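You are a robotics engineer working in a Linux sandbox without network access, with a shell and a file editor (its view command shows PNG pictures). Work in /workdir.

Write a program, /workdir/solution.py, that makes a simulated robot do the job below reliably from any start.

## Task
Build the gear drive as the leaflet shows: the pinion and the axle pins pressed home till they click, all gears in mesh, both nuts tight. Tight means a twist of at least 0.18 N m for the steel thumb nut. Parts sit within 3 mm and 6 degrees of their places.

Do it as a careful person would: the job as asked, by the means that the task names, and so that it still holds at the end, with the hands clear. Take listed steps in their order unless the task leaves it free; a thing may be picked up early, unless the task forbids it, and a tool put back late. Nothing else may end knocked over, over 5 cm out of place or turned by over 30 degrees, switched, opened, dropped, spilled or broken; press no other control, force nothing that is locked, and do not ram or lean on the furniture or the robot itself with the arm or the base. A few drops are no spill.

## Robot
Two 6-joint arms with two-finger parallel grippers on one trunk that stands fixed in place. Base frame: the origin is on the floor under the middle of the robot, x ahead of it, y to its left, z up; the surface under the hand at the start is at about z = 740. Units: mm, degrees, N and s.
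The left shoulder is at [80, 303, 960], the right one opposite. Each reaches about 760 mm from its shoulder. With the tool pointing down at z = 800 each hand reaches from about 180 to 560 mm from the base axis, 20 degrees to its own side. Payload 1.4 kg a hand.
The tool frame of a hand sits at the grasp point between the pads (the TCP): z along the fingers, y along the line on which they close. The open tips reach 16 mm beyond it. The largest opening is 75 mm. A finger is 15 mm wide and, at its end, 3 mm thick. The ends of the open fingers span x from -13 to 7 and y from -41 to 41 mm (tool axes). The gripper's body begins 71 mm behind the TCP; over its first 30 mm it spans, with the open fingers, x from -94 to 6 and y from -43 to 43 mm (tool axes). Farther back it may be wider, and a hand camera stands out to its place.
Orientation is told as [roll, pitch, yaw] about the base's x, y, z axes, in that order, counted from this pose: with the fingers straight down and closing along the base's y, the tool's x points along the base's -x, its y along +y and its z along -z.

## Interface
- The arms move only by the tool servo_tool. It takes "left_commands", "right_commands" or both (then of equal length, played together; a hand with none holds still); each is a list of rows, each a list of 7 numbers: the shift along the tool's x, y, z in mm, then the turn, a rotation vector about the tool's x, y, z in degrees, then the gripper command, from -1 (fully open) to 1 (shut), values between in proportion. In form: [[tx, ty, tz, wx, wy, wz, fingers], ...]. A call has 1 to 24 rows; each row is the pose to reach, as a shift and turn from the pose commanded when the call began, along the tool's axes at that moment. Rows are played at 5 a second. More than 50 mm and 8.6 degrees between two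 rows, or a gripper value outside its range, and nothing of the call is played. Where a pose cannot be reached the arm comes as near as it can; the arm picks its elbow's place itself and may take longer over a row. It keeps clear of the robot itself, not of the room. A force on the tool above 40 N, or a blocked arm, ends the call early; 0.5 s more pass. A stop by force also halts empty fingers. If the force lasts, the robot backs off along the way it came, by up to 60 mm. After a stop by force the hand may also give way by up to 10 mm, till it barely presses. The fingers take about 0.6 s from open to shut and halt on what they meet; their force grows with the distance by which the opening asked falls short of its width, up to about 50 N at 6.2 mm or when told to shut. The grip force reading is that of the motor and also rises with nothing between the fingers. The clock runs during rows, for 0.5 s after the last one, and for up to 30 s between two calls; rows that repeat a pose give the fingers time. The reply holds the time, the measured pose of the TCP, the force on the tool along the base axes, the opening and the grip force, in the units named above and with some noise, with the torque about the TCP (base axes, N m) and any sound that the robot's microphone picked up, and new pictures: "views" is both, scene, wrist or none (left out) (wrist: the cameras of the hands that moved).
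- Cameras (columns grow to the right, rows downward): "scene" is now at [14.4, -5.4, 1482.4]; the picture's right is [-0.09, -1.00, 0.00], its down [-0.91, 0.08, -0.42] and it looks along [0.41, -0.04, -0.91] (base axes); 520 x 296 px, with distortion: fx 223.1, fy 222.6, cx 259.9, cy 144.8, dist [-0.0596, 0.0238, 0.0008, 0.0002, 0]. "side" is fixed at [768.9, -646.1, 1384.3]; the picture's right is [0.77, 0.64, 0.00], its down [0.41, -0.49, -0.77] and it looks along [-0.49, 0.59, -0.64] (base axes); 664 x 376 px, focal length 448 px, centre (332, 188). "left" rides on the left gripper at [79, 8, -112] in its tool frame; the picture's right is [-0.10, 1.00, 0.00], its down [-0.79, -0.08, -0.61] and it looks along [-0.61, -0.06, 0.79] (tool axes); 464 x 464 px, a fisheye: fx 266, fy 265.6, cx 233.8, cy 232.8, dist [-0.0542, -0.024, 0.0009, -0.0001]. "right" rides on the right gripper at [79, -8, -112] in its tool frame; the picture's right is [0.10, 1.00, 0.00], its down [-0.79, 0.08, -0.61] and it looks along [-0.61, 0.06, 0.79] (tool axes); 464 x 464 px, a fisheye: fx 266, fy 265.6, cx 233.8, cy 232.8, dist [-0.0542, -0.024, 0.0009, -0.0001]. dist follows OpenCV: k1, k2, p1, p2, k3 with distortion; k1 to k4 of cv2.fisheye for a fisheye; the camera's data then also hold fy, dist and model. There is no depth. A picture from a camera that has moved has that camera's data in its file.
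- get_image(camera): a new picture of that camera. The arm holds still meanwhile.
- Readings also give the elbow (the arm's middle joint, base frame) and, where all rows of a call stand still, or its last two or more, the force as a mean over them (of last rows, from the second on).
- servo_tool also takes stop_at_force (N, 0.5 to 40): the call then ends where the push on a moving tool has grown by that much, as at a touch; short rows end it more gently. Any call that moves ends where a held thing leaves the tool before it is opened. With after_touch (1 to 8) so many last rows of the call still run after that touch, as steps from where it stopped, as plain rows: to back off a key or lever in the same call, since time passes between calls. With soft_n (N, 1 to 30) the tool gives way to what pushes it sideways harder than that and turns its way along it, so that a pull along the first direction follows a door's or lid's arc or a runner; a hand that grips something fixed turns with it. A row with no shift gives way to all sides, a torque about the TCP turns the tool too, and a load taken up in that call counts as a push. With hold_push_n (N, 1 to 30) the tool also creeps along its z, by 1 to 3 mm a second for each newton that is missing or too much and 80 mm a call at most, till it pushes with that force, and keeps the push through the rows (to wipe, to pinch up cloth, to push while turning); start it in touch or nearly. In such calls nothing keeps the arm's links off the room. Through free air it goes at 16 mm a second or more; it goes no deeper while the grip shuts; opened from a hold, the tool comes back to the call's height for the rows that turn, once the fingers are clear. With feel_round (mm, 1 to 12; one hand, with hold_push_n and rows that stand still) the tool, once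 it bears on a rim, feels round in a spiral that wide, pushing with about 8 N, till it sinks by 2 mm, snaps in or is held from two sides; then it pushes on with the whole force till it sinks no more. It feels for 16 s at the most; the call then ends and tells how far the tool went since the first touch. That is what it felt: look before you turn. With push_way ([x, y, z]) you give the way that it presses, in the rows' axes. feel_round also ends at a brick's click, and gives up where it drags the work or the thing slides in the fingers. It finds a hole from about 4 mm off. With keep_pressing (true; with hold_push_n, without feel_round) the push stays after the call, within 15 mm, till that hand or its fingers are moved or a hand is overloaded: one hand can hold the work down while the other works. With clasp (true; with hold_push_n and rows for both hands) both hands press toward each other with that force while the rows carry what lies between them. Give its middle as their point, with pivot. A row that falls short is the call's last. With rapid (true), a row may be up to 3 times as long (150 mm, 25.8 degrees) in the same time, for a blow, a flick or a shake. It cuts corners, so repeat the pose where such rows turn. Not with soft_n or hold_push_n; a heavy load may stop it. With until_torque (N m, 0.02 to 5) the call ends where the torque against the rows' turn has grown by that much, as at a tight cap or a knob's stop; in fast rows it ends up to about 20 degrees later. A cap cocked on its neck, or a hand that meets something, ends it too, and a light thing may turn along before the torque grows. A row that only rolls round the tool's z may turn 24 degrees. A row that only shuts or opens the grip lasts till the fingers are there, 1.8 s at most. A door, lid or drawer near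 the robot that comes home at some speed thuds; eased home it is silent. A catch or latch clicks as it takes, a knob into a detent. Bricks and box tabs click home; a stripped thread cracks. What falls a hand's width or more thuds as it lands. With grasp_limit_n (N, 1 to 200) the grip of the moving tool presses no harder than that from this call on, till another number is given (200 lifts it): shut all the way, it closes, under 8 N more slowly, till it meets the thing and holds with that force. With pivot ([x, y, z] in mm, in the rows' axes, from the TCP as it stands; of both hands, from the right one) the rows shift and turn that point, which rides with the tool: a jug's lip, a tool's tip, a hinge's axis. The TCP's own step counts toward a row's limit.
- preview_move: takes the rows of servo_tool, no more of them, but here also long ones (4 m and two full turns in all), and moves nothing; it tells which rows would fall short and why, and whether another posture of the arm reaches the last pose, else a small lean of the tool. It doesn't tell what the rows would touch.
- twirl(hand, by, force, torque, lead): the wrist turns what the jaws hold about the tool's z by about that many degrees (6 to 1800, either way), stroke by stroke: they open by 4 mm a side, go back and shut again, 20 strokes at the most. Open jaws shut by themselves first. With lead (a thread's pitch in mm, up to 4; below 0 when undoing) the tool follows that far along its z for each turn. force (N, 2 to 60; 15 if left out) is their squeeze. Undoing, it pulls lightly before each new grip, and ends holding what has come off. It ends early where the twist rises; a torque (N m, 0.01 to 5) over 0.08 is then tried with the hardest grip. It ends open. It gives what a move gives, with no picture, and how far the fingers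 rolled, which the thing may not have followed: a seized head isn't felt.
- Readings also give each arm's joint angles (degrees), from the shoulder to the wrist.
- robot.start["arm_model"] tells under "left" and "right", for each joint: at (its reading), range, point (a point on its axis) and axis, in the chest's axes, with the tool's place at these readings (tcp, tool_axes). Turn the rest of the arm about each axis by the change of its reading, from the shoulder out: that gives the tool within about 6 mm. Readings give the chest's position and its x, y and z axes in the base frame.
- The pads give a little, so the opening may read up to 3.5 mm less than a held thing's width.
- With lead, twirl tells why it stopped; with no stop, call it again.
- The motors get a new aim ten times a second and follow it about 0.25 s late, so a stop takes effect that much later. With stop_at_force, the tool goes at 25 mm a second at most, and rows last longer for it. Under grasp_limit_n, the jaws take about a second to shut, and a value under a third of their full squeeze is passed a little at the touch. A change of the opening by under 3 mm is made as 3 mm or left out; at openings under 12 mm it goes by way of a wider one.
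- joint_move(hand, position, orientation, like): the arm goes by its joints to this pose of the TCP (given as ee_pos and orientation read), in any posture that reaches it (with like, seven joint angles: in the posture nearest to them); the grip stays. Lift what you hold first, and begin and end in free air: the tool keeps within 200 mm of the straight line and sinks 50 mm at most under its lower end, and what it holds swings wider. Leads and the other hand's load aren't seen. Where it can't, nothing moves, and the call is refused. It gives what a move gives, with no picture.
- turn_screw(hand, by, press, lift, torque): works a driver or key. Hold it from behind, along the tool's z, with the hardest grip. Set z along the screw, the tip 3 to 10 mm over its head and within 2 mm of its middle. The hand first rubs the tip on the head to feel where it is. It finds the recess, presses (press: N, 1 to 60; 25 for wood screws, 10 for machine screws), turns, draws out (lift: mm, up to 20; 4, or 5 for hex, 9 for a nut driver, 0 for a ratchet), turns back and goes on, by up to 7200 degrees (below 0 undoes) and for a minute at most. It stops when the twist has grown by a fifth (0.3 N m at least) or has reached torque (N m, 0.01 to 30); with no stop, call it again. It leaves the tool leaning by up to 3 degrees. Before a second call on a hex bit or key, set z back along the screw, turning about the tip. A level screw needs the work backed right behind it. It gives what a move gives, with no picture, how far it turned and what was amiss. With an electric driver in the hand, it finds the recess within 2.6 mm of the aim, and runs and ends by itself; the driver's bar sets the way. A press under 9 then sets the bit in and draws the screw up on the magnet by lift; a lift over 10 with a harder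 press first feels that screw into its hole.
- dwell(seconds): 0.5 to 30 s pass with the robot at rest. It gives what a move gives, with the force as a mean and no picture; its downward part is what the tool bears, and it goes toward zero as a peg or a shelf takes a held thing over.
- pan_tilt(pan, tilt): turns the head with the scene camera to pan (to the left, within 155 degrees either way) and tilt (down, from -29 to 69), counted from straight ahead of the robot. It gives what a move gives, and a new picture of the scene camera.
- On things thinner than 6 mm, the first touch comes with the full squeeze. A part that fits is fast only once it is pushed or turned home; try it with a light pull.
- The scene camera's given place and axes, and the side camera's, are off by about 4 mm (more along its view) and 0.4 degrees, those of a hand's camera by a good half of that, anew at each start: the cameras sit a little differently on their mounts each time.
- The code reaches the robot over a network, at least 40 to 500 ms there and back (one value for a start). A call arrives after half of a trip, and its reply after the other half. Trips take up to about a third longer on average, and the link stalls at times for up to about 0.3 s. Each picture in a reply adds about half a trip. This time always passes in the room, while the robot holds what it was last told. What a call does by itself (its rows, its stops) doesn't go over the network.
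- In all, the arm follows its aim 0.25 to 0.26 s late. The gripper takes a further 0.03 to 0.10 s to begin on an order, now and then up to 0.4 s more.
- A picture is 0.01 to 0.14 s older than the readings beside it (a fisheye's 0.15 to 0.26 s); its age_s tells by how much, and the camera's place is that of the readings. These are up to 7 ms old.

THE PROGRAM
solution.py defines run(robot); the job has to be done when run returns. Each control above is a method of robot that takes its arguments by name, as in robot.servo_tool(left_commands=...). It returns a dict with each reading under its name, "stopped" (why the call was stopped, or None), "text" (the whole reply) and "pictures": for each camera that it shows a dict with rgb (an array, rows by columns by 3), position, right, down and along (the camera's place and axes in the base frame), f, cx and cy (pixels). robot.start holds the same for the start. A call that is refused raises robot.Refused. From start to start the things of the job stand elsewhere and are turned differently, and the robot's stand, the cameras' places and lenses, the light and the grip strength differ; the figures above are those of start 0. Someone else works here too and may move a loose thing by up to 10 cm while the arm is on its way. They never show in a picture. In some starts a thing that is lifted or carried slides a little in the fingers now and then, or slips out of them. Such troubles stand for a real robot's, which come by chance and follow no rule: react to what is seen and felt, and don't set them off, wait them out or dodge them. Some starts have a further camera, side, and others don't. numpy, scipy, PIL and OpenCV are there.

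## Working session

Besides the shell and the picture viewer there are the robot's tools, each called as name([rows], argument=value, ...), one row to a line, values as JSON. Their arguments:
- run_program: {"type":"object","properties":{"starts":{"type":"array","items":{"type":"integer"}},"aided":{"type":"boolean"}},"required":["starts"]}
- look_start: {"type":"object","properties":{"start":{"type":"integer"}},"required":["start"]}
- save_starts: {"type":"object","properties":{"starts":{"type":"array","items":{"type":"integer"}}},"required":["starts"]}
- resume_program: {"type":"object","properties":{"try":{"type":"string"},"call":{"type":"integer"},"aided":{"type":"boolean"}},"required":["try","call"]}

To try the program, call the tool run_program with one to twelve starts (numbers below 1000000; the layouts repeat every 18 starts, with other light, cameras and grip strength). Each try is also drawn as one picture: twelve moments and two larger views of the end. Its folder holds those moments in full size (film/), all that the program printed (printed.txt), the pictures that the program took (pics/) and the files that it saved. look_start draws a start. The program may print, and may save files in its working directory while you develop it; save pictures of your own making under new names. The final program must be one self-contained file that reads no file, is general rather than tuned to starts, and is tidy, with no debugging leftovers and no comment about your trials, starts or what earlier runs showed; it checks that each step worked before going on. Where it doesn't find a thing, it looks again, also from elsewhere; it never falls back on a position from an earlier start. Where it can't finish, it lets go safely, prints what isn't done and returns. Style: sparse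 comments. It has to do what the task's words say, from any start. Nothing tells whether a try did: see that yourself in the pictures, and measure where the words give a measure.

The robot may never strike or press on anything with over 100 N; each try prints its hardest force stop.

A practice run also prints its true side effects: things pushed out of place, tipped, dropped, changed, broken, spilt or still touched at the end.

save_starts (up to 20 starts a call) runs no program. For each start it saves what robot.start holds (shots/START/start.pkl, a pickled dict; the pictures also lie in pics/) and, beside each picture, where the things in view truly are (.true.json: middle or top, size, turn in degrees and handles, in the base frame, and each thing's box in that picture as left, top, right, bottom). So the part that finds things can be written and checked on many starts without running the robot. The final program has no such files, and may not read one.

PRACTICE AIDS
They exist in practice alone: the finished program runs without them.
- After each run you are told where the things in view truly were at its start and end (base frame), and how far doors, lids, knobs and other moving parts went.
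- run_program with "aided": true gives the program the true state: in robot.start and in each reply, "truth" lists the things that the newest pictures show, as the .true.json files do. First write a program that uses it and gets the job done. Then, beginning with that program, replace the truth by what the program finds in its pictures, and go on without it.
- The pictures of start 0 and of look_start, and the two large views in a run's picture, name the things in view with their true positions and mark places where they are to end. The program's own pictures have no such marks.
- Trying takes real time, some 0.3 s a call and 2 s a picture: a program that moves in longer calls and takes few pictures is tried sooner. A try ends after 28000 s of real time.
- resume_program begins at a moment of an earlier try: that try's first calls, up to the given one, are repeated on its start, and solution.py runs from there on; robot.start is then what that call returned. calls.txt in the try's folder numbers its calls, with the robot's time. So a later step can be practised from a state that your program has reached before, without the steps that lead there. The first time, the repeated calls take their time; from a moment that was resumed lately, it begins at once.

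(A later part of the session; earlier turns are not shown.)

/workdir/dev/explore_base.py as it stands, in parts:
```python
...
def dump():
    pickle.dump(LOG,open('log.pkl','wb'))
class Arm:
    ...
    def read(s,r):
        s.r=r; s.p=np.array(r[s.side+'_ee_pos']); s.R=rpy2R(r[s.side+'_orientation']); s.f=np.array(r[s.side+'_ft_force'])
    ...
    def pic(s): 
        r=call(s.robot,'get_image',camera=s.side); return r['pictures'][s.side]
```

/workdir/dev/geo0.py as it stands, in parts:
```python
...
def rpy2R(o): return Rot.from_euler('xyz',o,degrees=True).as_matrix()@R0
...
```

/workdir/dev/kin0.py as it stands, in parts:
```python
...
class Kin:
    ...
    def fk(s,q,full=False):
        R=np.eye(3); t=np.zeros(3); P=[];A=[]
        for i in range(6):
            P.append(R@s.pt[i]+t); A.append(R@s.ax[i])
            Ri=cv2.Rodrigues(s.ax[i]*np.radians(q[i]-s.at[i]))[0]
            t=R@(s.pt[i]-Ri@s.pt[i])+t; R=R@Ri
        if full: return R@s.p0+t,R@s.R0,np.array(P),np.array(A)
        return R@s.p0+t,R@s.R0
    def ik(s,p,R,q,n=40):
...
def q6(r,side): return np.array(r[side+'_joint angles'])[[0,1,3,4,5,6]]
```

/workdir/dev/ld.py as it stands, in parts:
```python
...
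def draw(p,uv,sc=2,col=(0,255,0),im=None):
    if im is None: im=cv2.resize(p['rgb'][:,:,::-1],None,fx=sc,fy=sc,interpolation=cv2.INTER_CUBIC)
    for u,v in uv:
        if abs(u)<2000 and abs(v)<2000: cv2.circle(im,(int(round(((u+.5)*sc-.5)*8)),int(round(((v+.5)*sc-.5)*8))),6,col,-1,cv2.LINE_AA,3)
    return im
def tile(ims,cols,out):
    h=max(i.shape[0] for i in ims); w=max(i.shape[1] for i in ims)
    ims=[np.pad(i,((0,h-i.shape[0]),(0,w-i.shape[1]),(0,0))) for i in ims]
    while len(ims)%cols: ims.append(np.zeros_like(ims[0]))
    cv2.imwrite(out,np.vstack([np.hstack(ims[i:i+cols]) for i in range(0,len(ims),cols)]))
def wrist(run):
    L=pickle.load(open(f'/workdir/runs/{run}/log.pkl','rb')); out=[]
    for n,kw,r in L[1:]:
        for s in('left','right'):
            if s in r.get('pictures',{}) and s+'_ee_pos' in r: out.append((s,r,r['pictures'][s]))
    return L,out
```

View /workdir/v/a.png

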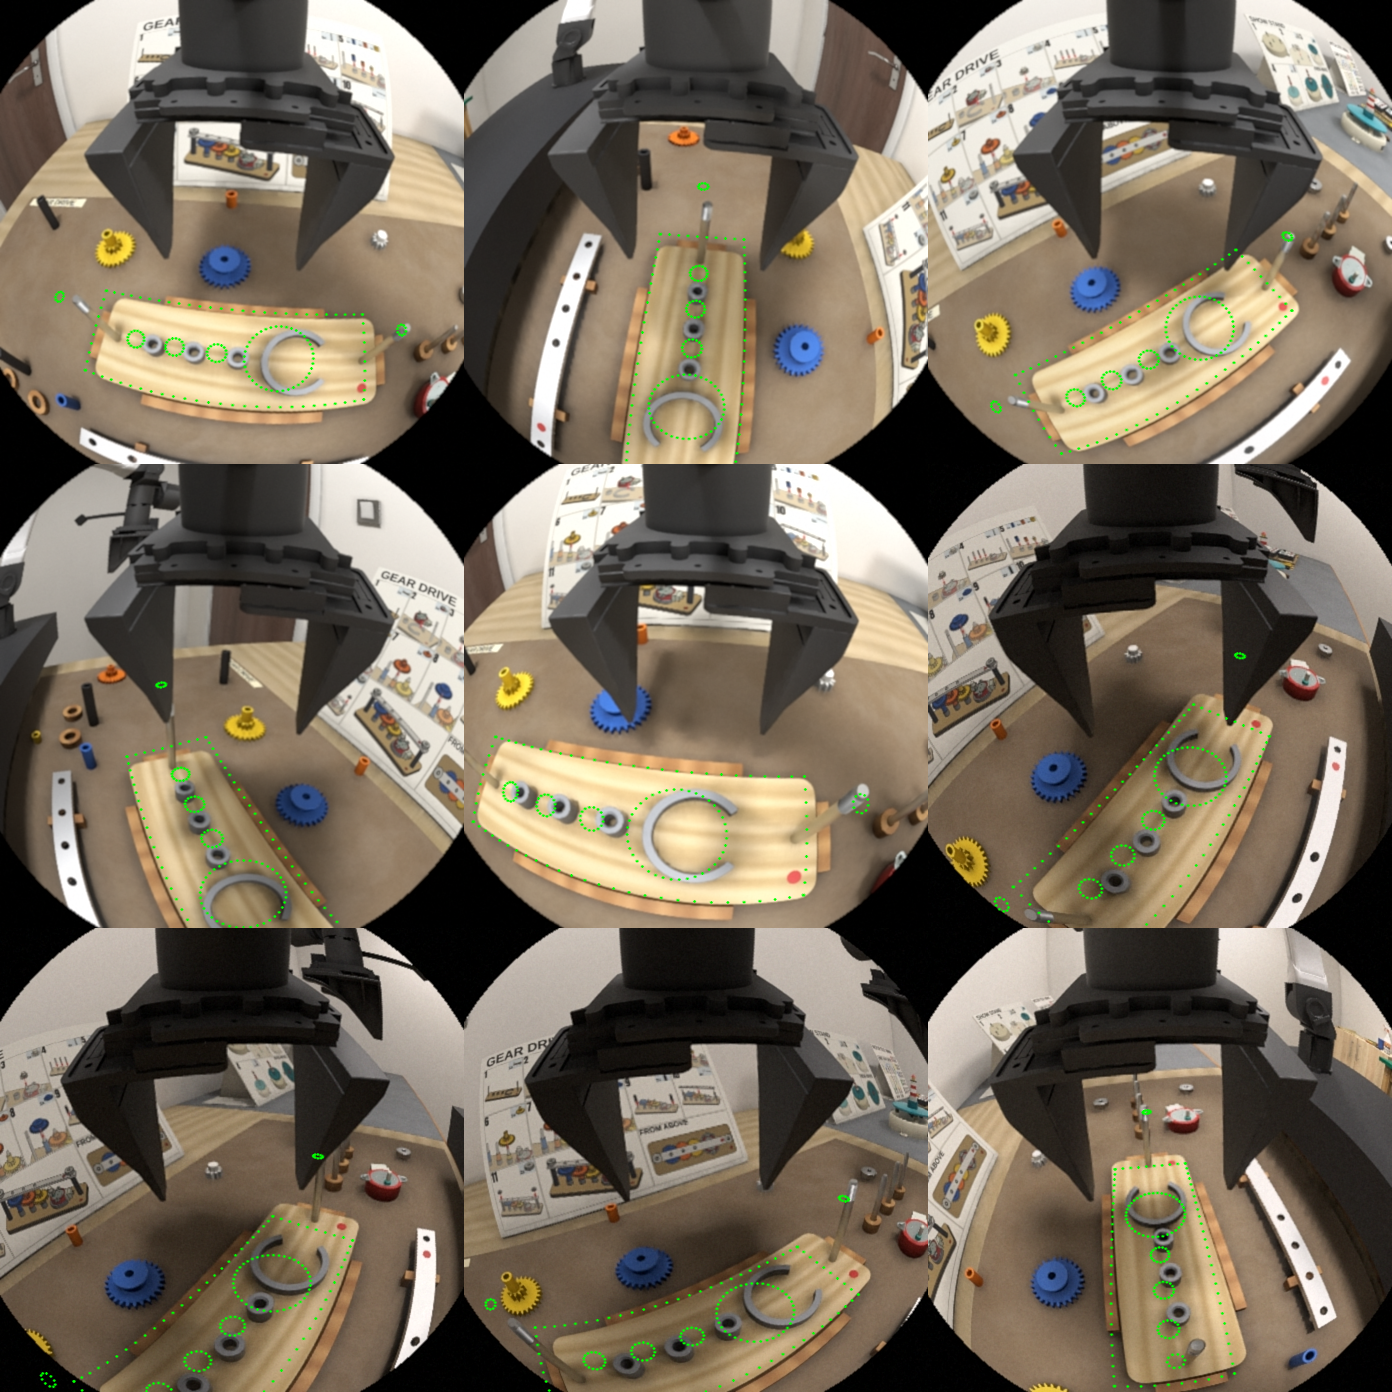

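```bash
cd /workdir/dev; cat > core0.py <<'E'
import numpy as np, cv2
from scipy.spatial.transform import Rotation as Rot
EZ=np.array([0,0,1.])
def frame(R=None,p=(0,0,0)):
    T=np.eye(4)
    if R is not None: T[:3,:3]=R
    T[:3,3]=p; return T
def rot(v): return cv2.Rodrigues(np.asarray(v,float))[0]
def rotvec(R): return Rot.from_matrix(R[:3,:3]).as_rotvec()
def twist(x): return frame(rot(x[3:]),x[:3])
def inv(T): return frame(T[:3,:3].T,-T[:3,:3].T@T[:3,3])
def tf(T,X): return np.asarray(X,float)@T[:3,:3].T+T[:3,3]
def unit(v): v=np.asarray(v,float); return v/(np.linalg.norm(v,axis=-1,keepdims=True)+1e-12)
class View:
    def __init__(s,pic):
        s.rgb=pic['rgb'].astype(np.float32); s.h,s.w=s.rgb.shape[:2]
        s.f=np.array([pic['f'],pic.get('fy',pic['f'])]); s.c=np.array([pic['cx'],pic['cy']])
        s.fish=pic.get('model')=='fisheye'; s.k=np.array(pic.get('dist',[0]*5),float)
        u,_,v=np.linalg.svd(np.array([pic['right'],pic['down'],pic['along']],float).T)
        s.read=frame(u@v,pic['position']); s.T=s.read.copy()
        s.img=s.rgb
    def px(s,C):
        x,y,z=C[...,0],C[...,1],C[...,2]; k=s.k
        if s.fish:
            r=np.hypot(x,y)+1e-9; t=np.minimum(np.arctan2(r,z),1.3); t2=t*t
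            m=t*(1+t2*(k[0]+t2*(k[1]+t2*(k[2]+t2*k[3]))))/r
            return np.stack([x*m,y*m],-1)*s.f+s.c
        z=np.maximum(z,1e-3); x,y=x/z,y/z; r2=np.minimum(x*x+y*y,4); m=1+r2*(k[0]+r2*(k[1]+r2*k[4]))
        return np.stack([x*m+2*k[2]*x*y+k[3]*(r2+2*x*x),y*m+k[2]*(r2+2*y*y)+2*k[3]*x*y],-1)*s.f+s.c
    def see(s,X): return s.px(tf(inv(s.T),X))
    def inside(s,uv,m=4):
        ok=(uv[...,0]>m)&(uv[...,1]>m)&(uv[...,0]<s.w-1-m)&(uv[...,1]<s.h-1-m)
        return ok&(np.linalg.norm(uv-s.c,axis=-1)<s.f[0]*.94-m) if s.fish else ok
def sample(img,uv):
    sh=uv.shape[:-1]; m=uv.reshape(-1,2).astype(np.float32); n=len(m)
    m=np.pad(m,((0,-n%1024),(0,0))).reshape(-1,1024,2)
    o=cv2.remap(img,m,None,cv2.INTER_LINEAR,borderMode=cv2.BORDER_REPLICATE)
    return o.reshape(-1,*img.shape[2:])[:n].reshape(*sh,*img.shape[2:])
# contour rows: X(3) T(3) O(3) w(3)
def contour(X,T,O,w): 
    X=np.asarray(X,float); return np.hstack([np.broadcast_to(np.asarray(a,float),X.shape) for a in (X,T,O,w)])
def arc(c,r,w,a0=0,a1=2*np.pi,step=1.5):
    n=max(6,int(r*(a1-a0)/step)); a=a0+(np.arange(n)+.5)*(a1-a0)/n
    d=np.c_[np.cos(a),np.sin(a),0*a]
    return contour(np.array(c)+r*d,np.cross(EZ,d),d,w)
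def line(a,b,out,w,step=3):
    a,b=np.array(a,float),np.array(b,float); n=max(2,int(np.linalg.norm(b-a)/step))
    return contour(a+np.outer((np.arange(n)+.5)/n,b-a),unit(b-a),out,w)
def blocked(X,eye,cyl):
    """cyl rows: x,y,r,z0,z1"""
    if not len(cyl): return np.zeros(len(X),bool)
    c=np.asarray(cyl,float); d=eye-X; dz=np.where(abs(d[:,2:])<1e-6,1e-6,d[:,2:])
    ta,tb=(c[:,3]-X[:,2:])/dz,(c[:,4]-X[:,2:])/dz
    lo,hi=np.maximum(np.minimum(ta,tb),1e-3),np.minimum(np.maximum(ta,tb),1)
    o=X[:,None,:2]-c[:,:2]; dd=d[:,None,:2]
    t=np.clip(-(o*dd).sum(2)/((dd*dd).sum(2)+1e-9),lo,hi)
    return ((hi>lo)&(np.linalg.norm(o+t[...,None]*dd,axis=2)<c[:,2]-.05)).any(1)
def normals(v,M,E):
    uv=v.px(tf(M,E[:,:3])); t=unit(v.px(tf(M,E[:,:3]+.2*E[:,3:6]))-uv); n=np.c_[-t[:,1],t[:,0]]
    o=v.px(tf(M,E[:,:3]+.2*E[:,6:9]))-uv
    return uv,n*np.where((o*n).sum(1)<0,-1,1)[:,None]
def probe(v,uv,n,w,reach,span=1.):
    step=max(.5,span/2); k=int(round(span/step)); m=int(np.ceil(reach/step))+1
    s=np.arange(-m-k,m+k+1)*step; t=np.c_[-n[:,1],n[:,0]]
    P=uv[:,None]+s[:,None]*n[:,None]
    prof=sum(sample(v.img,P+a*t[:,None]) for a in(-1,0,1))/3
    g=prof[:,:-2*k]-prof[:,2*k:]; s=s[k:-k]
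    sc=np.where(w.any(1)[:,None],(g*w[:,None]).sum(2),np.linalg.norm(g,axis=2))
    a,b,c=sc[:,:-2],sc[:,1:-1],sc[:,2:]
    val=np.where((b>=a)&(b>c)&(b>0),b,0)
    i=np.argmax(np.sqrt(val)*np.exp(-.5*(s[1:-1]/reach)**2),1); j=np.arange(len(i))
    a,b,c=a[j,i],val[j,i],c[j,i]
    return s[1:-1][i]+step*np.clip(.5*(a-c)/np.minimum(a-2*b+c,-1e-6),-.5,.5),b
def fit(v,model,place,x,sig,stages=((8,2),(4,1),(2,1),(1.5,1)),x0=None,floor=6):
    x=np.array(x,float); x0=x.copy() if x0 is None else x0; sig=np.array(sig,float); eps=np.minimum(sig,1)*1e-3
    for reach,span in stages:
        M=place(x); E=model(inv(M)[:3,3]); uv,n=normals(v,M,E); ok=v.inside(uv)
        E,uv,n=E[ok],uv[ok],n[ok]
        d,st=probe(v,uv,n,E[:,9:],reach,span)
        goal=(uv*n).sum(1)+d; w0=np.where(st>floor,np.minimum(st/(4*floor),1),0)
        for sc in(reach*.7,reach*.4,max(reach*.25,.4)):
            res=lambda x:(v.px(tf(place(x),E[:,:3]))*n).sum(1)-goal
            r=res(x); J=np.stack([(res(x+e)-r)/e.sum() for e in np.diag(eps)],1)
            w=w0/(1+(r/sc)**2)**2/max(sc,.5)**2/4
            H=J.T@(J*w[:,None])+np.diag(sig**-2)
            x=x-np.linalg.solve(H,J.T@(w*r)+(x-x0)/sig**2)
    r=res(x)
    return x,dict(E=E,r=r,w=w0,n=n,goal=goal,H=H,good=(w0>0)&(abs(r)<.8),uv=v.px(tf(place(x),E[:,:3])),st=st)
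E
cat > t1.py <<'E'
from ld import *
from core0 import *
L,W=wrist('004_start0')
D=dict(zt=10.,rc=10.,s0=-75.,sp=36.6,sr=8.,sh=4.2,sz=21.,ru=51.,ro=28.,ri=23.5,rz=16.,du=114.,dv=-28.,dr=4.,hl=130.,hw=45.,ho=0.,fw=56.,fz=8.,fe=141.,fl=78.,fe2=27.)
PALE=(0,1,0); GREY=(-.7,-.3,1); RED=(.3,-1,0); ANY=(0,0,0)
def model(eye,D=D,coarse=False,tags=False):
    z=D['zt']; hl,hw,rc=D['hl'],D['hw'],D['rc']; E=[]
    for s in(-1,1):
        E+=[('side',line((-hl+rc,s*hw,z),(hl-rc,s*hw,z),(0,s,0),PALE)),('end',line((s*hl,-hw+rc,z),(s*hl,hw-rc,z),(s,0,0),PALE))]
    for k,(a,b) in enumerate([(1,1),(-1,1),(-1,-1),(1,-1)]): E.append(('corner',arc((a*(hl-rc),b*(hw-rc),z),rc,PALE,k*np.pi/2,(k+1)*np.pi/2,2.5)))
    cyl=[]
    for i in range(3):
        u=D['s0']+i*D['sp']; a=np.arctan2(eye[1],eye[0]-u)+np.pi
        E.append(('sock',arc((u,0,D['sz']),D['sr'],GREY,a-1.6,a+1.6,1.5)))
        if not coarse: E+=[('sockn',arc((u,0,D['sz']),D['sr'],(.6,.6,.6),a+2.2,a+4.08,1.5)),('hole',arc((u,0,D['sz']),D['sh'],(-.6,-.6,-.6),step=1.5))]
        cyl.append((u,0,D['sr']-.1,z,D['sz']-.1))
    for r,sg in((D['ro'],1),(D['ri'],-1)):
        e=arc((D['ru'],0,D['rz']),r,GREY,.9,2*np.pi-.9,2); e[:,6:9]*=sg
        far=((eye-e[:,:3])*e[:,6:9]).sum(1)<0
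        E.append(('ring%d'%sg,e[far]))
        if not coarse: e=e[~far]; e[:,9:]=(.6,.6,.6); E.append(('ringn%d'%sg,e))
    E.append(('dot',arc((D['du'],D['dv'],z),D['dr'],RED,step=1.2)))
    T=sum([[t]*len(e) for t,e in E],[]); E=np.vstack([e for t,e in E])
    cyl+=[(s*115,0,5,z,93) for s in(-1,1)]
    ok=~blocked(E[:,:3],eye,cyl)
    if tags: return E,ok,np.array(T)
    return E[ok]
B=frame(rot([0,0,-np.pi/2]),(340,-110,749))
def fingers(v):
    m=cv2.GaussianBlur(v.rgb.max(2),(0,0),1)<75
    return cv2.dilate(m.astype(np.uint8),np.ones((7,7)))>0
def solve(p):
    v=View(p); M0=inv(v.T)@B; place=lambda x:twist(x)@M0; mask=fingers(v)
    def mod(eye,coarse=False):
        E=model(eye,coarse=coarse); uv=np.clip(v.px(tf(place(x),E[:,:3])).astype(int),0,463); return E[~mask[uv[:,1],uv[:,0]]]
    sig=[15,15,15,.08,.08,.08]; x=np.zeros(6)
    v.img=cv2.GaussianBlur(v.rgb,(0,0),2)
    x,_=fit(v,lambda e:mod(e,True),place,x,sig,[(35,4),(25,4),(20,3),(12,3)],np.zeros(6))
    v.img=cv2.GaussianBlur(v.rgb,(0,0),.7)
    x,_=fit(v,lambda e:mod(e,True),place,x,sig,[(10,2),(6,1.5),(4,1)],np.zeros(6))
    x,info=fit(v,mod,place,x,sig,[(3,1),(2,1),(2,1)],np.zeros(6))
    v.T=B@inv(place(x)); v.mask=mask
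    return v,info
if __name__=='__main__':
    ims=[]
    idx=list(range(13))+list(range(26,32))
    for i in idx:
        v,info=solve(W[i][2]); print(i,W[i][0],info['good'].sum(),len(info['good']))
        im=draw(W[i][2],info['uv'][info['good']],1); ims.append(draw(None,info['uv'][~info['good']],1,(0,0,255),im)[:280][::-1,::-1])
    tile(ims,4,'../v/a.png')
E
time python3 t1.py
```

```text
0 right 285 470
1 right 239 404
2 right 201 344
3 right 285 456
4 right 270 396
5 right 205 292
6 right 143 164
7 right 214 377
8 right 244 430
9 right 199 269
10 right 220 339
11 right 224 347
12 right 205 256
26 left 179 254
27 left 145 193
28 left 178 234
29 left 197 271
30 left 256 420
31 left 201 248
real	0m1.308s
user	0m1.377s
sys	0m0.096s
```

View /workdir/v/a.png

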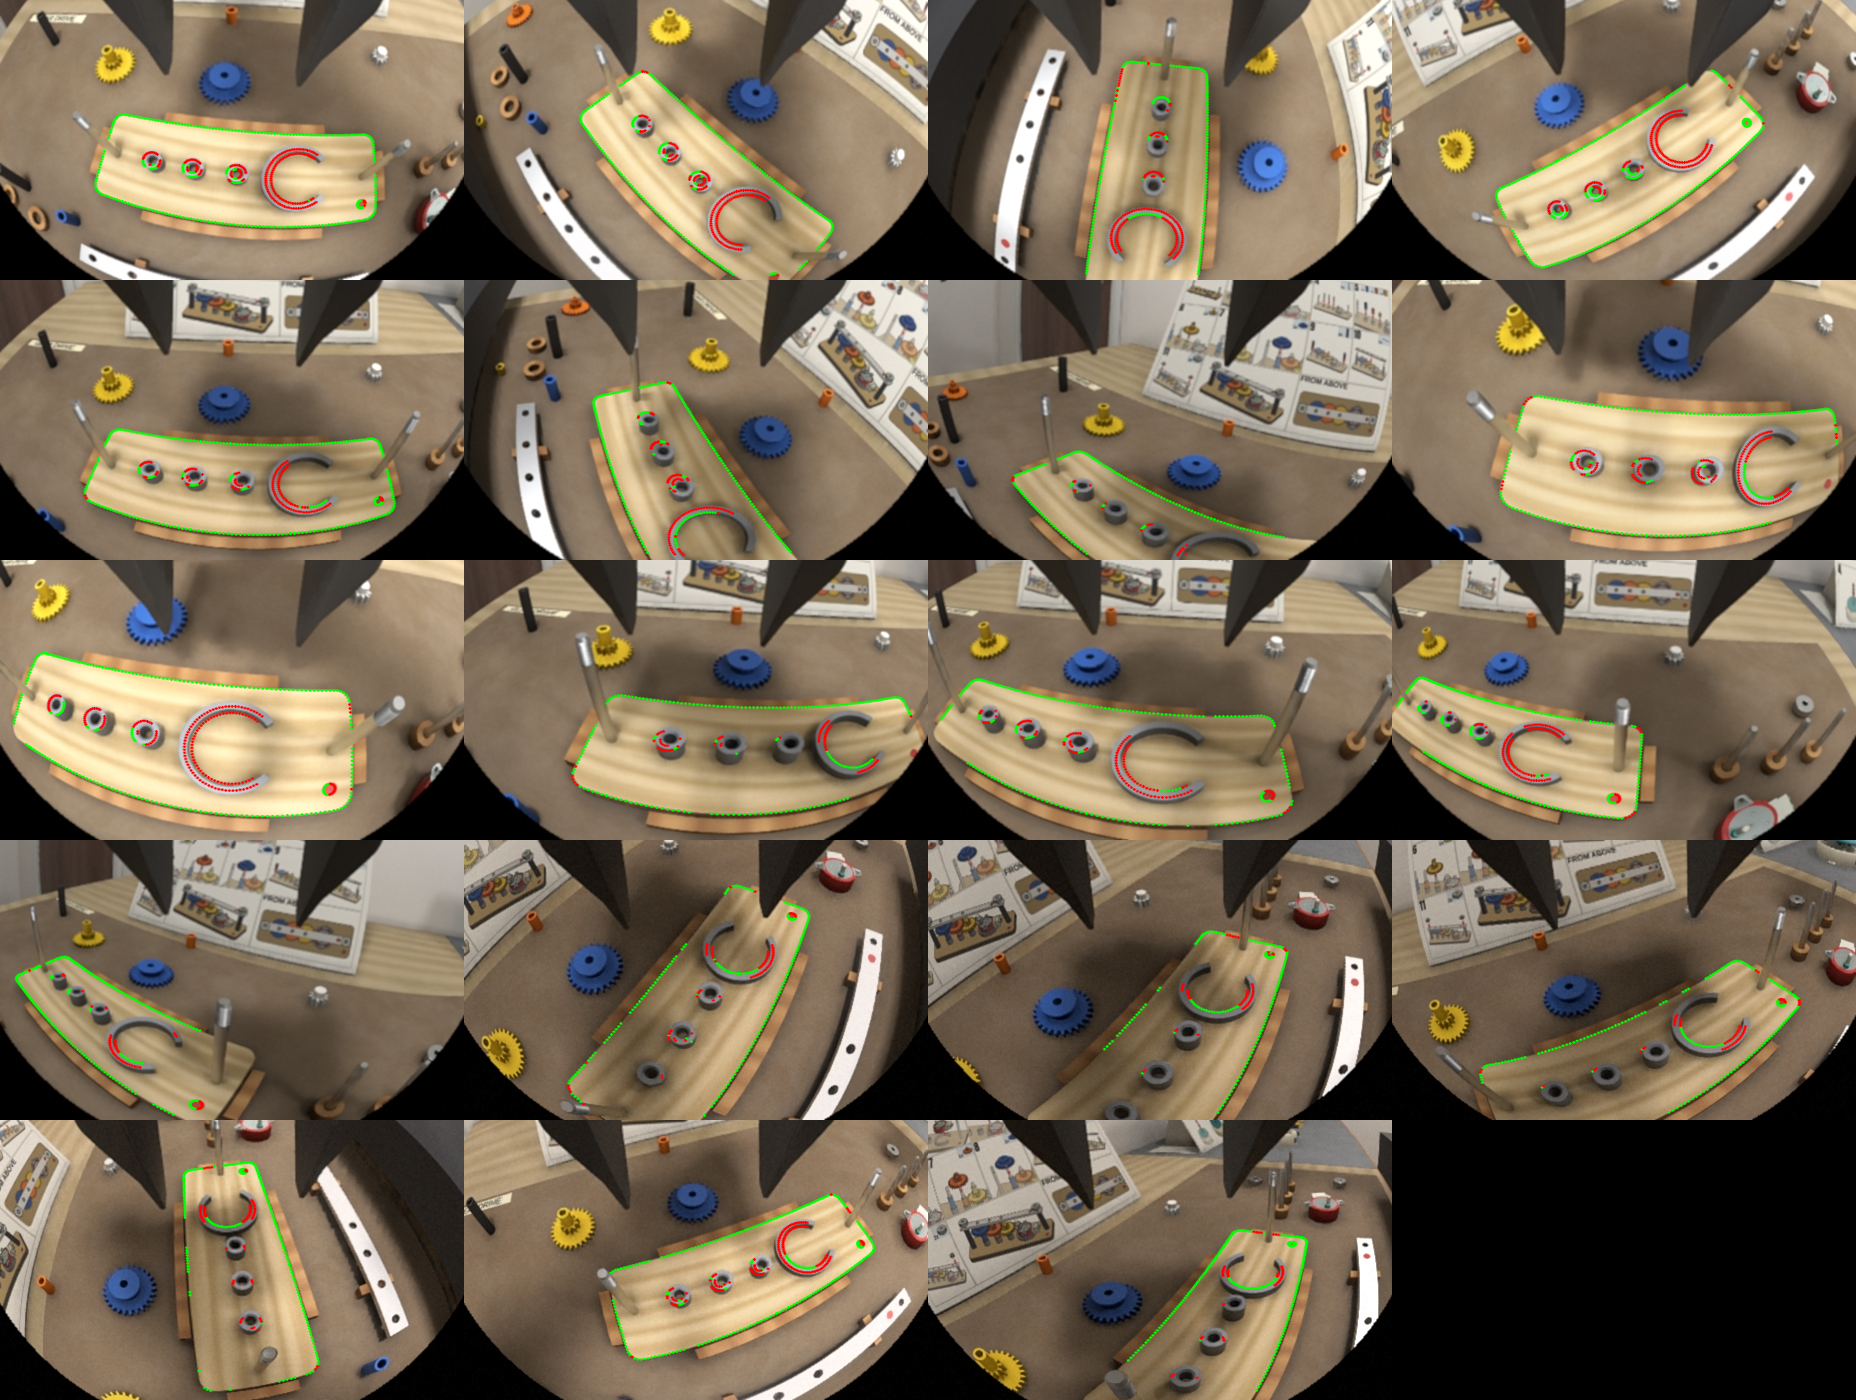

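```bash
cd /workdir/dev; cat > t2.py <<'E'
from t1 import *
import t1
from scipy.optimize import least_squares
def fingers(v):
    m=np.zeros((464,464),np.uint8); m[185:]=1; return m>0
t1.fingers=fingers
idx=list(range(13))+list(range(26,32))
keys=['rc','s0','sp','sr','sh','sz','ru','ro','ri','rz','du','dv','dr','hw']
D.update(ro=30,ri=25,sr=9,s0=-74.5,ru=52)
for it in range(6):
    V=[solve(W[i][2])[0] for i in idx]
    rows=[];rs=[];tg=[]
    nk=len(keys); H=np.zeros((nk,nk)); g=np.zeros(nk)
    for v in V:
        M=inv(v.T)@B; eye=inv(M)[:3,3]
        E,ok,T=model(eye,tags=True); uv,n=normals(v,M,E); ok&=v.inside(uv)&(uv[:,1]<185)
        d,st=probe(v,uv,n,E[:,9:],4 if it<3 else 2); ok&=st>8
        J=[]
        for k in keys:
            D2=dict(D); D2[k]+=1e-5; E2=model(eye,D2,tags=True)[0]
            J.append(((v.px(tf(M,E2[:,:3]))-uv)*n).sum(1)/1e-5 if len(E2)==len(E) else 0*d)
        for e in np.eye(6)*1e-5: J.append(((v.px(tf(twist(e)@M,E[:,:3]))-uv)*n).sum(1)/1e-5)
        J=np.array(J).T[ok]; d=d[ok]; w=1/(1+(d/(2 if it<3 else .6))**2)
        A=J.T@(J*w[:,None]); b=J.T@(w*d); S=A[:nk,nk:]@np.linalg.inv(A[nk:,nk:])
        H+=A[:nk,:nk]-S@A[nk:,:nk]; g+=b[:nk]-S@b[nk:]; rs+=list(d); tg+=list(T[ok])
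    dx=np.linalg.solve(H+.01*np.eye(nk),g)
    for k,d in zip(keys,dx): D[k]+=d
    print({k:round(float(D[k]),2) for k in keys})
rs=np.array(rs);tg=np.array(tg)
for t in np.unique(tg): r=rs[tg==t]; print(t,len(r),np.median(r).round(2),(np.median(abs(r-np.median(r)))*1.48).round(2))
out=[]
for i,v in zip(idx,V):
    s,r,p=W[i]; Tt=frame(rpy2R(r[s+'_orientation']),r[s+'_ee_pos']); C=inv(Tt)@v.read; Ttrue=v.T@inv(C)
    print(s,q6(r,s),'dp',Ttrue[:3,3]-Tt[:3,3],'dw',np.degrees(rotvec(Ttrue@inv(Tt))),'tool',np.degrees(rotvec(inv(Tt)@Ttrue)),'cam',C[:3,3])
    out.append((s,q6(r,s),Tt,Ttrue))
pickle.dump(out,open('err0.pkl','wb'))
E
time python3 t2.py
```

```text
{'rc': 10.0, 's0': -73.44, 'sp': 36.58, 'sr': 8.9, 'sh': 4.19, 'sz': 23.51, 'ru': 50.21, 'ro': 30.77, 'ri': 25.12, 'rz': 18.03, 'du': 114.23, 'dv': -28.03, 'dr': 4.6, 'hw': 45.03}
{'rc': 10.0, 's0': -73.37, 'sp': 36.6, 'sr': 8.92, 'sh': 4.25, 'sz': 23.69, 'ru': 50.18, 'ro': 30.82, 'ri': 25.15, 'rz': 18.13, 'du': 114.26, 'dv': -28.02, 'dr': 4.63, 'hw': 45.03}
{'rc': 10.0, 's0': -73.37, 'sp': 36.6, 'sr': 8.93, 'sh': 4.26, 'sz': 23.72, 'ru': 50.17, 'ro': 30.82, 'ri': 25.16, 'rz': 18.13, 'du': 114.26, 'dv': -28.03, 'dr': 4.62, 'hw': 45.02}
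{'rc': 10.0, 's0': -73.36, 'sp': 36.59, 'sr': 8.93, 'sh': 4.24, 'sz': 23.77, 'ru': 50.2, 'ro': 30.84, 'ri': 25.15, 'rz': 18.1, 'du': 114.26, 'dv': -28.03, 'dr': 4.62, 'hw': 45.03}
{'rc': 10.0, 's0': -73.36, 'sp': 36.59, 'sr': 8.92, 'sh': 4.23, 'sz': 23.79, 'ru': 50.2, 'ro': 30.84, 'ri': 25.15, 'rz': 18.09, 'du': 114.27, 'dv': -28.03, 'dr': 4.62, 'hw': 45.03}
{'rc': 10.0, 's0': -73.36, 'sp': 36.59, 'sr': 8.92, 'sh': 4.22, 'sz': 23.79, 'ru': 50.21, 'ro': 30.84, 'ri': 25.15, 'rz': 18.09, 'du': 114.27, 'dv': -28.03, 'dr': 4.62, 'hw': 45.03}
corner 276 -0.47 0.28
dot 272 -0.04 0.16
end 454 0.08 0.15
hole 963 -0.02 0.69
ring-1 471 0.06 0.15
ring1 681 0.06 0.15
ringn-1 530 -0.03 0.27
ringn1 550 -0.13 0.37
side 2571 0.01 0.13
sock 1065 0.08 0.16
sockn 618 -0.14 0.23
right [27.6 32.8 85.7 61.  89.7 27. ] dp [-5.63  7.14  2.88] dw [ 1.68 -4.21  0.71] tool [-1.64 -4.22 -0.73] cam [  80.01   -7.48 -112.03]
right [35.4 35.5 81.2 62.6 89.7 -3.9] dp [-6.66  6.58  2.06] dw [ 2.11 -3.98  0.44] tool [ 0.87 -4.42 -0.47] cam [  79.51   -7.04 -111.88]
right [ 44.2  29.6  91.5  58.7  89.6 -45. ] dp [-5.25  5.3   3.1 ] dw [ 3.01 -2.83  0.66] tool [ 2.79 -3.05 -0.69] cam [  78.92   -7.22 -111.98]
right [21.7 25.  97.9 56.4 89.8 60.9] dp [-4.29  7.81  5.02] dw [ 1.38 -4.57  1.02] tool [-3.96 -2.65 -1.05] cam [  80.62   -7.77 -111.84]
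right [ 32.6  16.1 109.7  36.6  99.8  32.1] dp [-6.89  7.76  6.48] dw [ 1.74 -3.49  0.6 ] tool [-1.92 -3.45 -0.02] cam [  79.99   -7.34 -112.01]
right [ 35.   16.4 109.6  35.3  82.5 -22.8] dp [-6.18  3.22  6.65] dw [ 1.82 -4.    0.46] tool [ 2.19 -3.64 -1.25] cam [  79.33   -7.25 -112.01]
right [ 34.6   1.4 130.4   8.3  92.2   3. ] dp [-9.75  4.78 10.14] dw [ 1.51 -3.52  0.85] tool [-0.16 -3.79 -0.99] cam [  79.52   -6.92 -112.41]
right [32.2 46.8 75.2 57.2 90.6 31.3] dp [-6.5   7.98  2.38] dw [ 1.81 -4.01  1.  ] tool [-1.77 -4.04 -0.96] cam [  79.89   -7.51 -111.7 ]
right [20.1 38.  92.3 49.4 90.5 20.6] dp [-4.23  5.44  2.98] dw [ 1.11 -4.52  0.75] tool [-1.15 -4.51 -0.7 ] cam [  80.07   -7.89 -111.95]
right [ 39.8  25.  108.5  26.6 104.8  36.4] dp [-9.23 10.7   5.88] dw [ 1.86 -3.03  1.04] tool [-2.09 -3.05 -0.22] cam [  80.03   -7.46 -112.6 ]
right [ 25.9  14.9 123.6  18.7 101.1  24.3] dp [-6.74  7.29  7.51] dw [ 1.12 -3.76  0.83] tool [-1.41 -3.74 -0.25] cam [  79.92   -7.35 -112.3 ]
right [ 14.5   7.2 122.9  30.2  95.7  14.1] dp [-5.12  4.89  7.48] dw [ 0.65 -4.27  0.88] tool [-0.94 -4.27 -0.55] cam [  80.19   -7.28 -112.02]
right [ 14.4  -5.1 137.8  12.1  87.3  -4.2] dp [-7.08  2.47 10.31] dw [ 0.4  -4.22  0.78] tool [ 0.39 -4.12 -1.22] cam [  80.     -7.21 -112.23]
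left [55.5 59.7 42.  64.6 91.1  5.7] dp [ 5.81  5.56 -8.28] dw [ 2.15 -0.16 -3.24] tool [-0.7   1.55  3.5 ] cam [  79.24    7.04 -112.2 ]
left [55.6 43.3 73.  34.7 92.5  5.4] dp [ 6.74  6.08 -8.57] dw [ 2.76 -0.68 -3.04] tool [-0.54  1.68  3.76] cam [  79.35    7.08 -112.21]
left [ 56.5  43.6  69.2  41.4 107.   32.5] dp [ 6.87  8.11 -7.8 ] dw [ 3.35  0.1  -2.96] tool [-1.17  1.29  4.12] cam [  79.58    7.49 -112.47]
left [ 54.   43.8  65.5  57.6  81.8 -34.7] dp [ 6.29  1.79 -5.58] dw [ 1.38  0.01 -3.31] tool [0.88 1.33 3.21] cam [  78.95    7.23 -111.99]
left [49.6 47.9 58.3 65.  95.9 38.5] dp [ 3.73  6.09 -5.09] dw [ 1.92  0.54 -3.44] tool [-1.13  0.95  3.69] cam [  80.16    7.36 -112.03]
left [51.9 28.2 97.  15.9 91.8  2. ] dp [ 6.83  6.55 -7.59] dw [ 3.08 -1.06 -2.64] tool [-0.53  1.63  3.82] cam [  79.52    7.26 -111.94]
real	0m7.248s
user	0m7.053s
sys	0m0.317s
```

```bash
cd /workdir/dev; cat > t3.py <<'E'
from ld import *
from core0 import *
L,W=wrist('004_start0'); st=L[0][2]
out=pickle.load(open('err0.pkl','rb'))
for side in('right','left'):
    K=Kin(st['arm_model'][side]); 
    for s,q,Tt,Tr in out:
        if s!=side: continue
        q0,_=K.ik(Tt[:3,3],Tt[:3,:3],q); q1,_=K.ik(Tr[:3,3],Tr[:3,:3],q)
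        print(s,q,'dq',q1-q0)
for s,r,p in W:
    Tt=frame(rpy2R(r[s+'_orientation']),r[s+'_ee_pos']); C=inv(Tt)@View(p).read
    print(s,q6(r,s),C[:3,3],np.degrees(rotvec(C)))
E
python3 t3.py
```

```text
right [27.6 32.8 85.7 61.  89.7 27. ] dq [ 1.56 -4.71  6.07 -5.86  0.56  0.82]
right [35.4 35.5 81.2 62.6 89.7 -3.9] dq [ 1.58 -4.8   6.56 -6.22  0.69  1.11]
right [ 44.2  29.6  91.5  58.7  89.6 -45. ] dq [ 1.09 -4.05  4.97 -5.06 -0.13  0.44]
right [21.7 25.  97.9 56.4 89.8 60.9] dq [ 1.65 -4.59  5.11 -5.26  0.5   0.6 ]
right [ 32.6  16.1 109.7  36.6  99.8  32.1] dq [ 1.92 -3.84  4.06 -3.89  0.89  1.1 ]
right [ 35.   16.4 109.6  35.3  82.5 -22.8] dq [ 1.43 -4.57  5.08 -4.9   1.15  0.61]
right [ 34.6   1.4 130.4   8.3  92.2   3. ] dq [ 2.1  -4.32  3.8  -3.19  1.45  0.39]
right [32.2 46.8 75.2 57.2 90.6 31.3] dq [ 1.63 -4.68  7.24 -6.9   0.7   0.6 ]
right [20.1 38.  92.3 49.4 90.5 20.6] dq [ 1.24 -4.71  6.54 -6.43  0.59  0.47]
right [ 39.8  25.  108.5  26.6 104.8  36.4] dq [ 2.37 -3.01  3.82 -4.04  1.03  1.06]
right [ 25.9  14.9 123.6  18.7 101.1  24.3] dq [ 2.01 -3.99  4.26 -3.97  1.12  0.8 ]
right [ 14.5   7.2 122.9  30.2  95.7  14.1] dq [ 1.39 -4.9   4.44 -3.79  0.65  0.3 ]
right [ 14.4  -5.1 137.8  12.1  87.3  -4.2] dq [ 1.21 -5.5   4.02 -2.69  0.82 -0.09]
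left [55.5 59.7 42.  64.6 91.1  5.7] dq [-0.39  2.59 -3.14  2.13  0.51 -3.85]
left [55.6 43.3 73.  34.7 92.5  5.4] dq [-0.58  1.84 -1.72  1.56  0.17 -4.2 ]
left [ 56.5  43.6  69.2  41.4 107.   32.5] dq [-0.81  1.75 -1.66  1.47  0.02 -4.37]
left [ 54.   43.8  65.5  57.6  81.8 -34.7] dq [-0.46  2.26 -2.77  2.18 -0.01 -3.89]
left [49.6 47.9 58.3 65.  95.9 38.5] dq [-0.43  1.8  -2.07  1.66  0.29 -3.97]
left [51.9 28.2 97.  15.9 91.8  2. ] dq [-0.67  1.45 -1.14  1.31  0.12 -4.29]
right [27.6 32.8 85.7 61.  89.7 27. ] [  80.01   -7.48 -112.03] [-30.57 -27.65  81.06]
right [35.4 35.5 81.2 62.6 89.7 -3.9] [  79.51   -7.04 -111.88] [-30.63 -27.69  81.02]
right [ 44.2  29.6  91.5  58.7  89.6 -45. ] [  78.92   -7.22 -111.98] [-30.6  -27.8   81.07]
right [21.7 25.  97.9 56.4 89.8 60.9] [  80.62   -7.77 -111.84] [-30.58 -27.65  81.09]
right [ 32.6  16.1 109.7  36.6  99.8  32.1] [  79.99   -7.34 -112.01] [-30.63 -27.7   81.11]
right [ 35.   16.4 109.6  35.3  82.5 -22.8] [  79.33   -7.25 -112.01] [-30.7  -27.7   81.08]
right [ 34.6   1.4 130.4   8.3  92.2   3. ] [  79.52   -6.92 -112.41] [-30.57 -27.67  81.13]
right [32.2 46.8 75.2 57.2 90.6 31.3] [  79.89   -7.51 -111.7 ] [-30.65 -27.66  81.07]
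right [20.1 38.  92.3 49.4 90.5 20.6] [  80.07   -7.89 -111.95] [-30.66 -27.61  81.06]
right [ 39.8  25.  108.5  26.6 104.8  36.4] [  80.03   -7.46 -112.6 ] [-30.59 -27.64  81.14]
right [ 25.9  14.9 123.6  18.7 101.1  24.3] [  79.92   -7.35 -112.3 ] [-30.63 -27.7   81.11]
right [ 14.5   7.2 122.9  30.2  95.7  14.1] [  80.19   -7.28 -112.02] [-30.6  -27.72  81.11]
right [ 14.4  -5.1 137.8  12.1  87.3  -4.2] [  80.     -7.21 -112.23] [-30.63 -27.71  81.15]
right [ -6.4  18.7 114.6  46.3  89.3  -6.3] [  80.21   -7.08 -111.86] [-30.61 -27.72  81.09]
right [ 19.8   2.8 138.4  38.5  89.3 -69.2] [  79.03   -7.1  -111.96] [-30.64 -27.8   81.03]
right [-28.8  14.8 123.9  40.9  90.1  40.5] [  80.2    -8.4  -111.75] [-30.51 -27.7   81.1 ]
right [ -9.3  -1.9 137.1  48.6  66.2 -99.5] [  79.05   -7.23 -111.61] [-30.67 -27.77  81.04]
right [ 3.2 41.6 90.2 27.6 90.6  2.9] [  80.24   -7.62 -112.06] [-30.68 -27.67  81.05]
right [  3.4  31.7 111.1   2.2  91.3   2.9] [  79.56   -7.39 -112.25] [-30.6  -27.62  81.12]
right [-20.6  30.  110.5  23.5 101.9  36.9] [  80.37   -8.16 -112.43] [-30.6  -27.59  81.1 ]
right [-16.4  21.3 127.3   0.9 107.9  29.2] [  80.05   -7.72 -112.36] [-30.57 -27.68  81.11]
right [-14.1  -3.  140.4  13.2  83.7 -11.4] [  79.82   -7.08 -112.34] [-30.55 -27.67  81.12]
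right [28.3 44.1 83.4 34.2 98.5 26.4] [  80.04   -7.24 -112.14] [-30.59 -27.65  81.09]
right [ 31.   39.1  76.7  49.9  75.7 -46.7] [  79.3    -6.77 -112.08] [-30.61 -27.69  81.12]
right [ 24.5  18.  127.5  34.1  89.3  24. ] [  80.18   -7.33 -112.1 ] [-30.64 -27.6   81.08]
right [ 43.7  30.6 107.3  41.5  89.3  42.9] [  80.33   -7.32 -112.03] [-30.61 -27.67  81.09]
left [55.5 59.7 42.  64.6 91.1  5.7] [  79.24    7.04 -112.2 ] [-28.46 -31.26  91.77]
left [55.6 43.3 73.  34.7 92.5  5.4] [  79.35    7.08 -112.21] [-28.43 -31.26  91.81]
left [ 56.5  43.6  69.2  41.4 107.   32.5] [  79.58    7.49 -112.47] [-28.41 -31.3   91.82]
left [ 54.   43.8  65.5  57.6  81.8 -34.7] [  78.95    7.23 -111.99] [-28.44 -31.26  91.71]
left [49.6 47.9 58.3 65.  95.9 38.5] [  80.16    7.36 -112.03] [-28.53 -31.28  91.8 ]
left [51.9 28.2 97.  15.9 91.8  2. ] [  79.52    7.26 -111.94] [-28.45 -31.28  91.77]
left [30.2 52.7 64.7 48.7 97.2 28.9] [  79.87    7.67 -112.09] [-28.47 -31.32  91.76]
left [ 34.3  37.5  96.6  15.4 108.3  29.5] [  80.13    7.27 -112.4 ] [-28.52 -31.32  91.81]
left [  7.   25.7 117.1  36.6  90.4   7.4] [  79.99    7.45 -111.95] [-28.5  -31.35  91.7 ]
left [ 10.8  -8.4 157.1  -1.9  95.8   8.8] [  80.      7.43 -112.22] [-28.59 -31.33  91.77]
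left [15.3 33.1 93.2 29.1 96.3 13.7] [  79.82    7.38 -112.2 ] [-28.51 -31.28  91.74]
left [ 53.   19.3 120.5  27.3 105.4  50.8] [  79.89    7.53 -112.28] [-28.51 -31.28  91.83]
left [42.5 33.1 98.7 48.2 89.6 42.4] [  79.8     7.38 -112.02] [-28.5  -31.3   91.77]
left [ 31.4   8.  127.4  44.2  89.8  31.6] [  80.09    7.31 -111.89] [-28.51 -31.28  91.8 ]
left [  0.2   4.5 116.5  59.6  90.4   0.7] [  79.72    7.77 -112.22] [-28.48 -31.33  91.75]
right [-19.4   6.3 104.7  68.4  90.3 -19.1] [  80.19   -7.11 -112.16] [-30.55 -27.66  81.08]
left [  0.2   4.5 116.4  59.6  90.3   0.6] [  79.63    7.64 -112.23] [-28.53 -31.29  91.78]
right [-19.4   6.3 104.7  68.4  90.3 -19.1] [  80.29   -7.21 -112.02] [-30.63 -27.73  81.05]
left [  0.2   4.5 116.4  59.7  90.3   0.6] [  79.94    7.6  -112.23] [-28.54 -31.3   91.72]
right [-19.4   6.3 104.7  68.4  90.3 -19.1] [  80.29   -7.21 -112.02] [-30.63 -27.71  81.05]
```

```bash
cd /workdir/dev; cat > t4.py <<'E'
from ld import *
from core0 import *
from scipy.optimize import least_squares
L,W=wrist('004_start0'); st=L[0][2]
out=pickle.load(open('err0.pkl','rb')); idx=list(range(13))+list(range(26,32))
for side in('right','left'):
  K=Kin(st['arm_model'][side]); rows=[]
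  for i,(s,q,Tt,Tr) in zip(idx,out):
    if s!=side: continue
    q0,_=K.ik(Tt[:3,3],Tt[:3,:3],q); C=inv(Tt)@View(W[i][2]).read; rows.append((q0,Tr@C,C))
  C0=frame(Rot.from_matrix([c[:3,:3] for _,_,c in rows]).mean().as_matrix(),(79,-8 if side=='right' else 8,-112))
  def tq(q):
    p,R,P,A=K.fk(q,True); m=[0,0,.5*(P[1]+P[2]),.5*(P[2]+P[3]),P[4],p-R[:,2]*110-R[:,0]*44]; ms=[0,0,1.2,.9,.45,.9]
    return np.array([sum(A[j]@np.cross(m[k]-P[j],[0,0,-9.81e-3*ms[k]]) for k in range(max(2,j+1) if j<5 else 5,6)) for j in range(6)])
  for name,sig in [('joints',[5]*6+[1e-6]*6+[1e-6]*3+[1e-6]*6),('+base',[5]*6+[1e-6]*6+[10]*3+[1e-6]*6),('+mount',[5]*6+[3,3,3,.5,.5,.5]+[1,1,1]+[1e-6]*6),('+bigmount',[5]*6+[20,20,20,5,5,5]+[1,1,1]+[1e-6]*6),('+flex',[5]*6+[3,3,3,.5,.5,.5]+[1,1,1]+[1]*6),('all',[5]*6+[20,20,20,5,5,5]+[10,10,10]+[1]*6)]:
    sig=np.array(sig,float)
    def res(x):
        x=x*sig; r=[]
        for q,Tc,C in rows:
            p,R=K.fk(q+x[:6]+x[15:]*tq(q)); T=frame(R,p)@twist(np.r_[x[6:9],np.radians(x[9:12])]); Tt=frame(None,x[12:15])@Tc@inv(C0)
            r.append(np.r_[Tt[:3,3]-T[:3,3],np.degrees(rotvec(Tt@inv(T)))])
        return np.array(r)
    x=least_squares(lambda x:np.r_[(res(x)/[.4,.4,.4,.15,.15,.15]).ravel(),x],np.zeros(21)).x
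    print(side,name,'rms',np.sqrt((res(x)**2).mean(0)),'\n    ',x*sig)
  print(res(x))
E
python3 t4.py
```

```text
right joints rms [1.5  2.26 3.65 0.44 0.35 0.24] 
     [ 1.77 -4.16  4.95 -4.85  0.76  0.71  0.   -0.   -0.    0.   -0.    0.    0.    0.    0.   -0.    0.    0.   -0.    0.    0.  ]
right +base rms [0.98 2.18 1.18 0.27 0.32 0.21] 
     [ 0.78 -1.42  2.37 -5.09  0.44 -0.15  0.    0.    0.    0.   -0.   -0.   13.72  0.97 -4.98  0.    0.    0.   -0.    0.    0.  ]
right +mount rms [0.5  0.64 0.74 0.24 0.32 0.21] 
     [ 0.6  -0.3   0.99 -4.67  0.27 -0.3   4.55  1.24 -3.99  0.09 -0.26 -0.03 12.93  2.23 -3.45  0.    0.   -0.   -0.    0.    0.  ]
right +bigmount rms [0.5  0.64 0.73 0.24 0.32 0.21] 
     [ 0.6  -0.28  0.96 -4.66  0.26 -0.14  4.58  1.11 -4.09  0.09 -0.27 -0.19 12.94  2.24 -3.39 -0.    0.    0.    0.    0.    0.  ]
right +flex rms [0.46 0.75 0.48 0.24 0.22 0.2 ] 
     [ 0.62 -3.54  2.12 -3.77  0.33 -0.27  4.29  1.11  1.22  0.06 -0.43 -0.03 10.51  0.58 -0.49  0.    0.23 -0.22  1.38  3.34 -0.  ]
right all rms [0.48 0.55 0.36 0.15 0.18 0.2 ] 
     [ 0.06 -1.67 -0.04 -3.69  0.21 -0.38  4.8   1.39  0.83  0.01 -0.4  -0.44 16.08  0.14 -2.07 -0.    0.13  0.01  1.05  2.95 -0.  ]
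[[ 0.2  -0.26  0.15  0.01 -0.04 -0.12]
 [-0.05  0.58 -0.23 -0.24 -0.26 -0.38]
 [-0.13 -0.38 -0.27 -0.    0.24 -0.24]
 [-1.06 -0.23  0.31  0.35 -0.24  0.2 ]
 [ 0.92 -0.58 -0.52 -0.01  0.14 -0.22]
 [ 0.28 -0.68  0.04 -0.13 -0.22 -0.21]
 [-0.32  0.18  0.04 -0.15  0.14  0.26]
 [ 0.14 -0.58  0.06 -0.02 -0.23  0.17]
 [ 0.27 -0.62  0.59  0.01 -0.24 -0.07]
 [-0.66  0.65 -0.76 -0.21  0.18  0.19]
 [-0.04  0.36  0.03 -0.16  0.02  0.02]
 [ 0.45  0.92  0.06  0.04 -0.05  0.05]
 [-0.03  0.62  0.5   0.06  0.02  0.2 ]]
left joints rms [0.66 1.44 0.79 0.15 0.19 0.11] 
     [-0.46  1.58 -1.34  1.26  0.21 -4.02 -0.    0.   -0.   -0.    0.   -0.   -0.    0.   -0.    0.    0.   -0.    0.    0.    0.  ]
left +base rms [0.79 0.76 0.76 0.08 0.22 0.11] 
     [-0.93  1.14  0.29  0.2   0.07 -4.45  0.    0.   -0.    0.   -0.    0.    1.37  4.88 -3.9   0.    0.   -0.    0.    0.    0.  ]
left +mount rms [0.8  0.84 0.75 0.11 0.15 0.1 ] 
     [-0.51  1.26 -0.33  0.89  0.21 -4.01 -1.33  0.65 -1.18  0.02 -0.22  0.03 -0.61  2.51 -0.68  0.    0.    0.   -0.    0.    0.  ]
left +bigmount rms [0.81 0.83 0.74 0.12 0.15 0.1 ] 
     [-0.51  1.3  -0.37  0.91  0.21 -2.07 -1.45  2.1  -1.38  0.03 -0.24  1.97 -0.58  2.5  -0.63 -0.   -0.    0.    0.    0.    0.  ]
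left +flex rms [0.68 0.65 0.42 0.1  0.17 0.11] 
     [-0.43 -0.04 -4.11  0.95  0.29 -3.94 -0.33  0.65  2.24  0.08 -0.04  0.03 -0.8   2.34 -0.53 -0.    0.09  0.73  0.42 -1.03 -0.  ]
left all rms [0.53 0.54 0.41 0.1  0.16 0.1 ] 
     [-0.47 -1.27 -2.26  0.12  0.36 -2.05  0.93  2.34  6.91  0.17 -0.29  1.94 -2.22  5.7  -7.55 -0.    0.14  0.69  0.59 -0.21 -0.  ]
[[-0.91 -0.08 -0.62  0.14 -0.23  0.14]
 [ 0.04 -0.12  0.07 -0.05 -0.12 -0.1 ]
 [ 0.52  0.01  0.36 -0.18  0.16 -0.1 ]
 [-0.19 -0.49  0.28  0.07  0.15  0.11]
 [-0.17 -0.46  0.42  0.05  0.1  -0.01]
 [ 0.71  1.14 -0.5  -0.01 -0.15 -0.07]]
```

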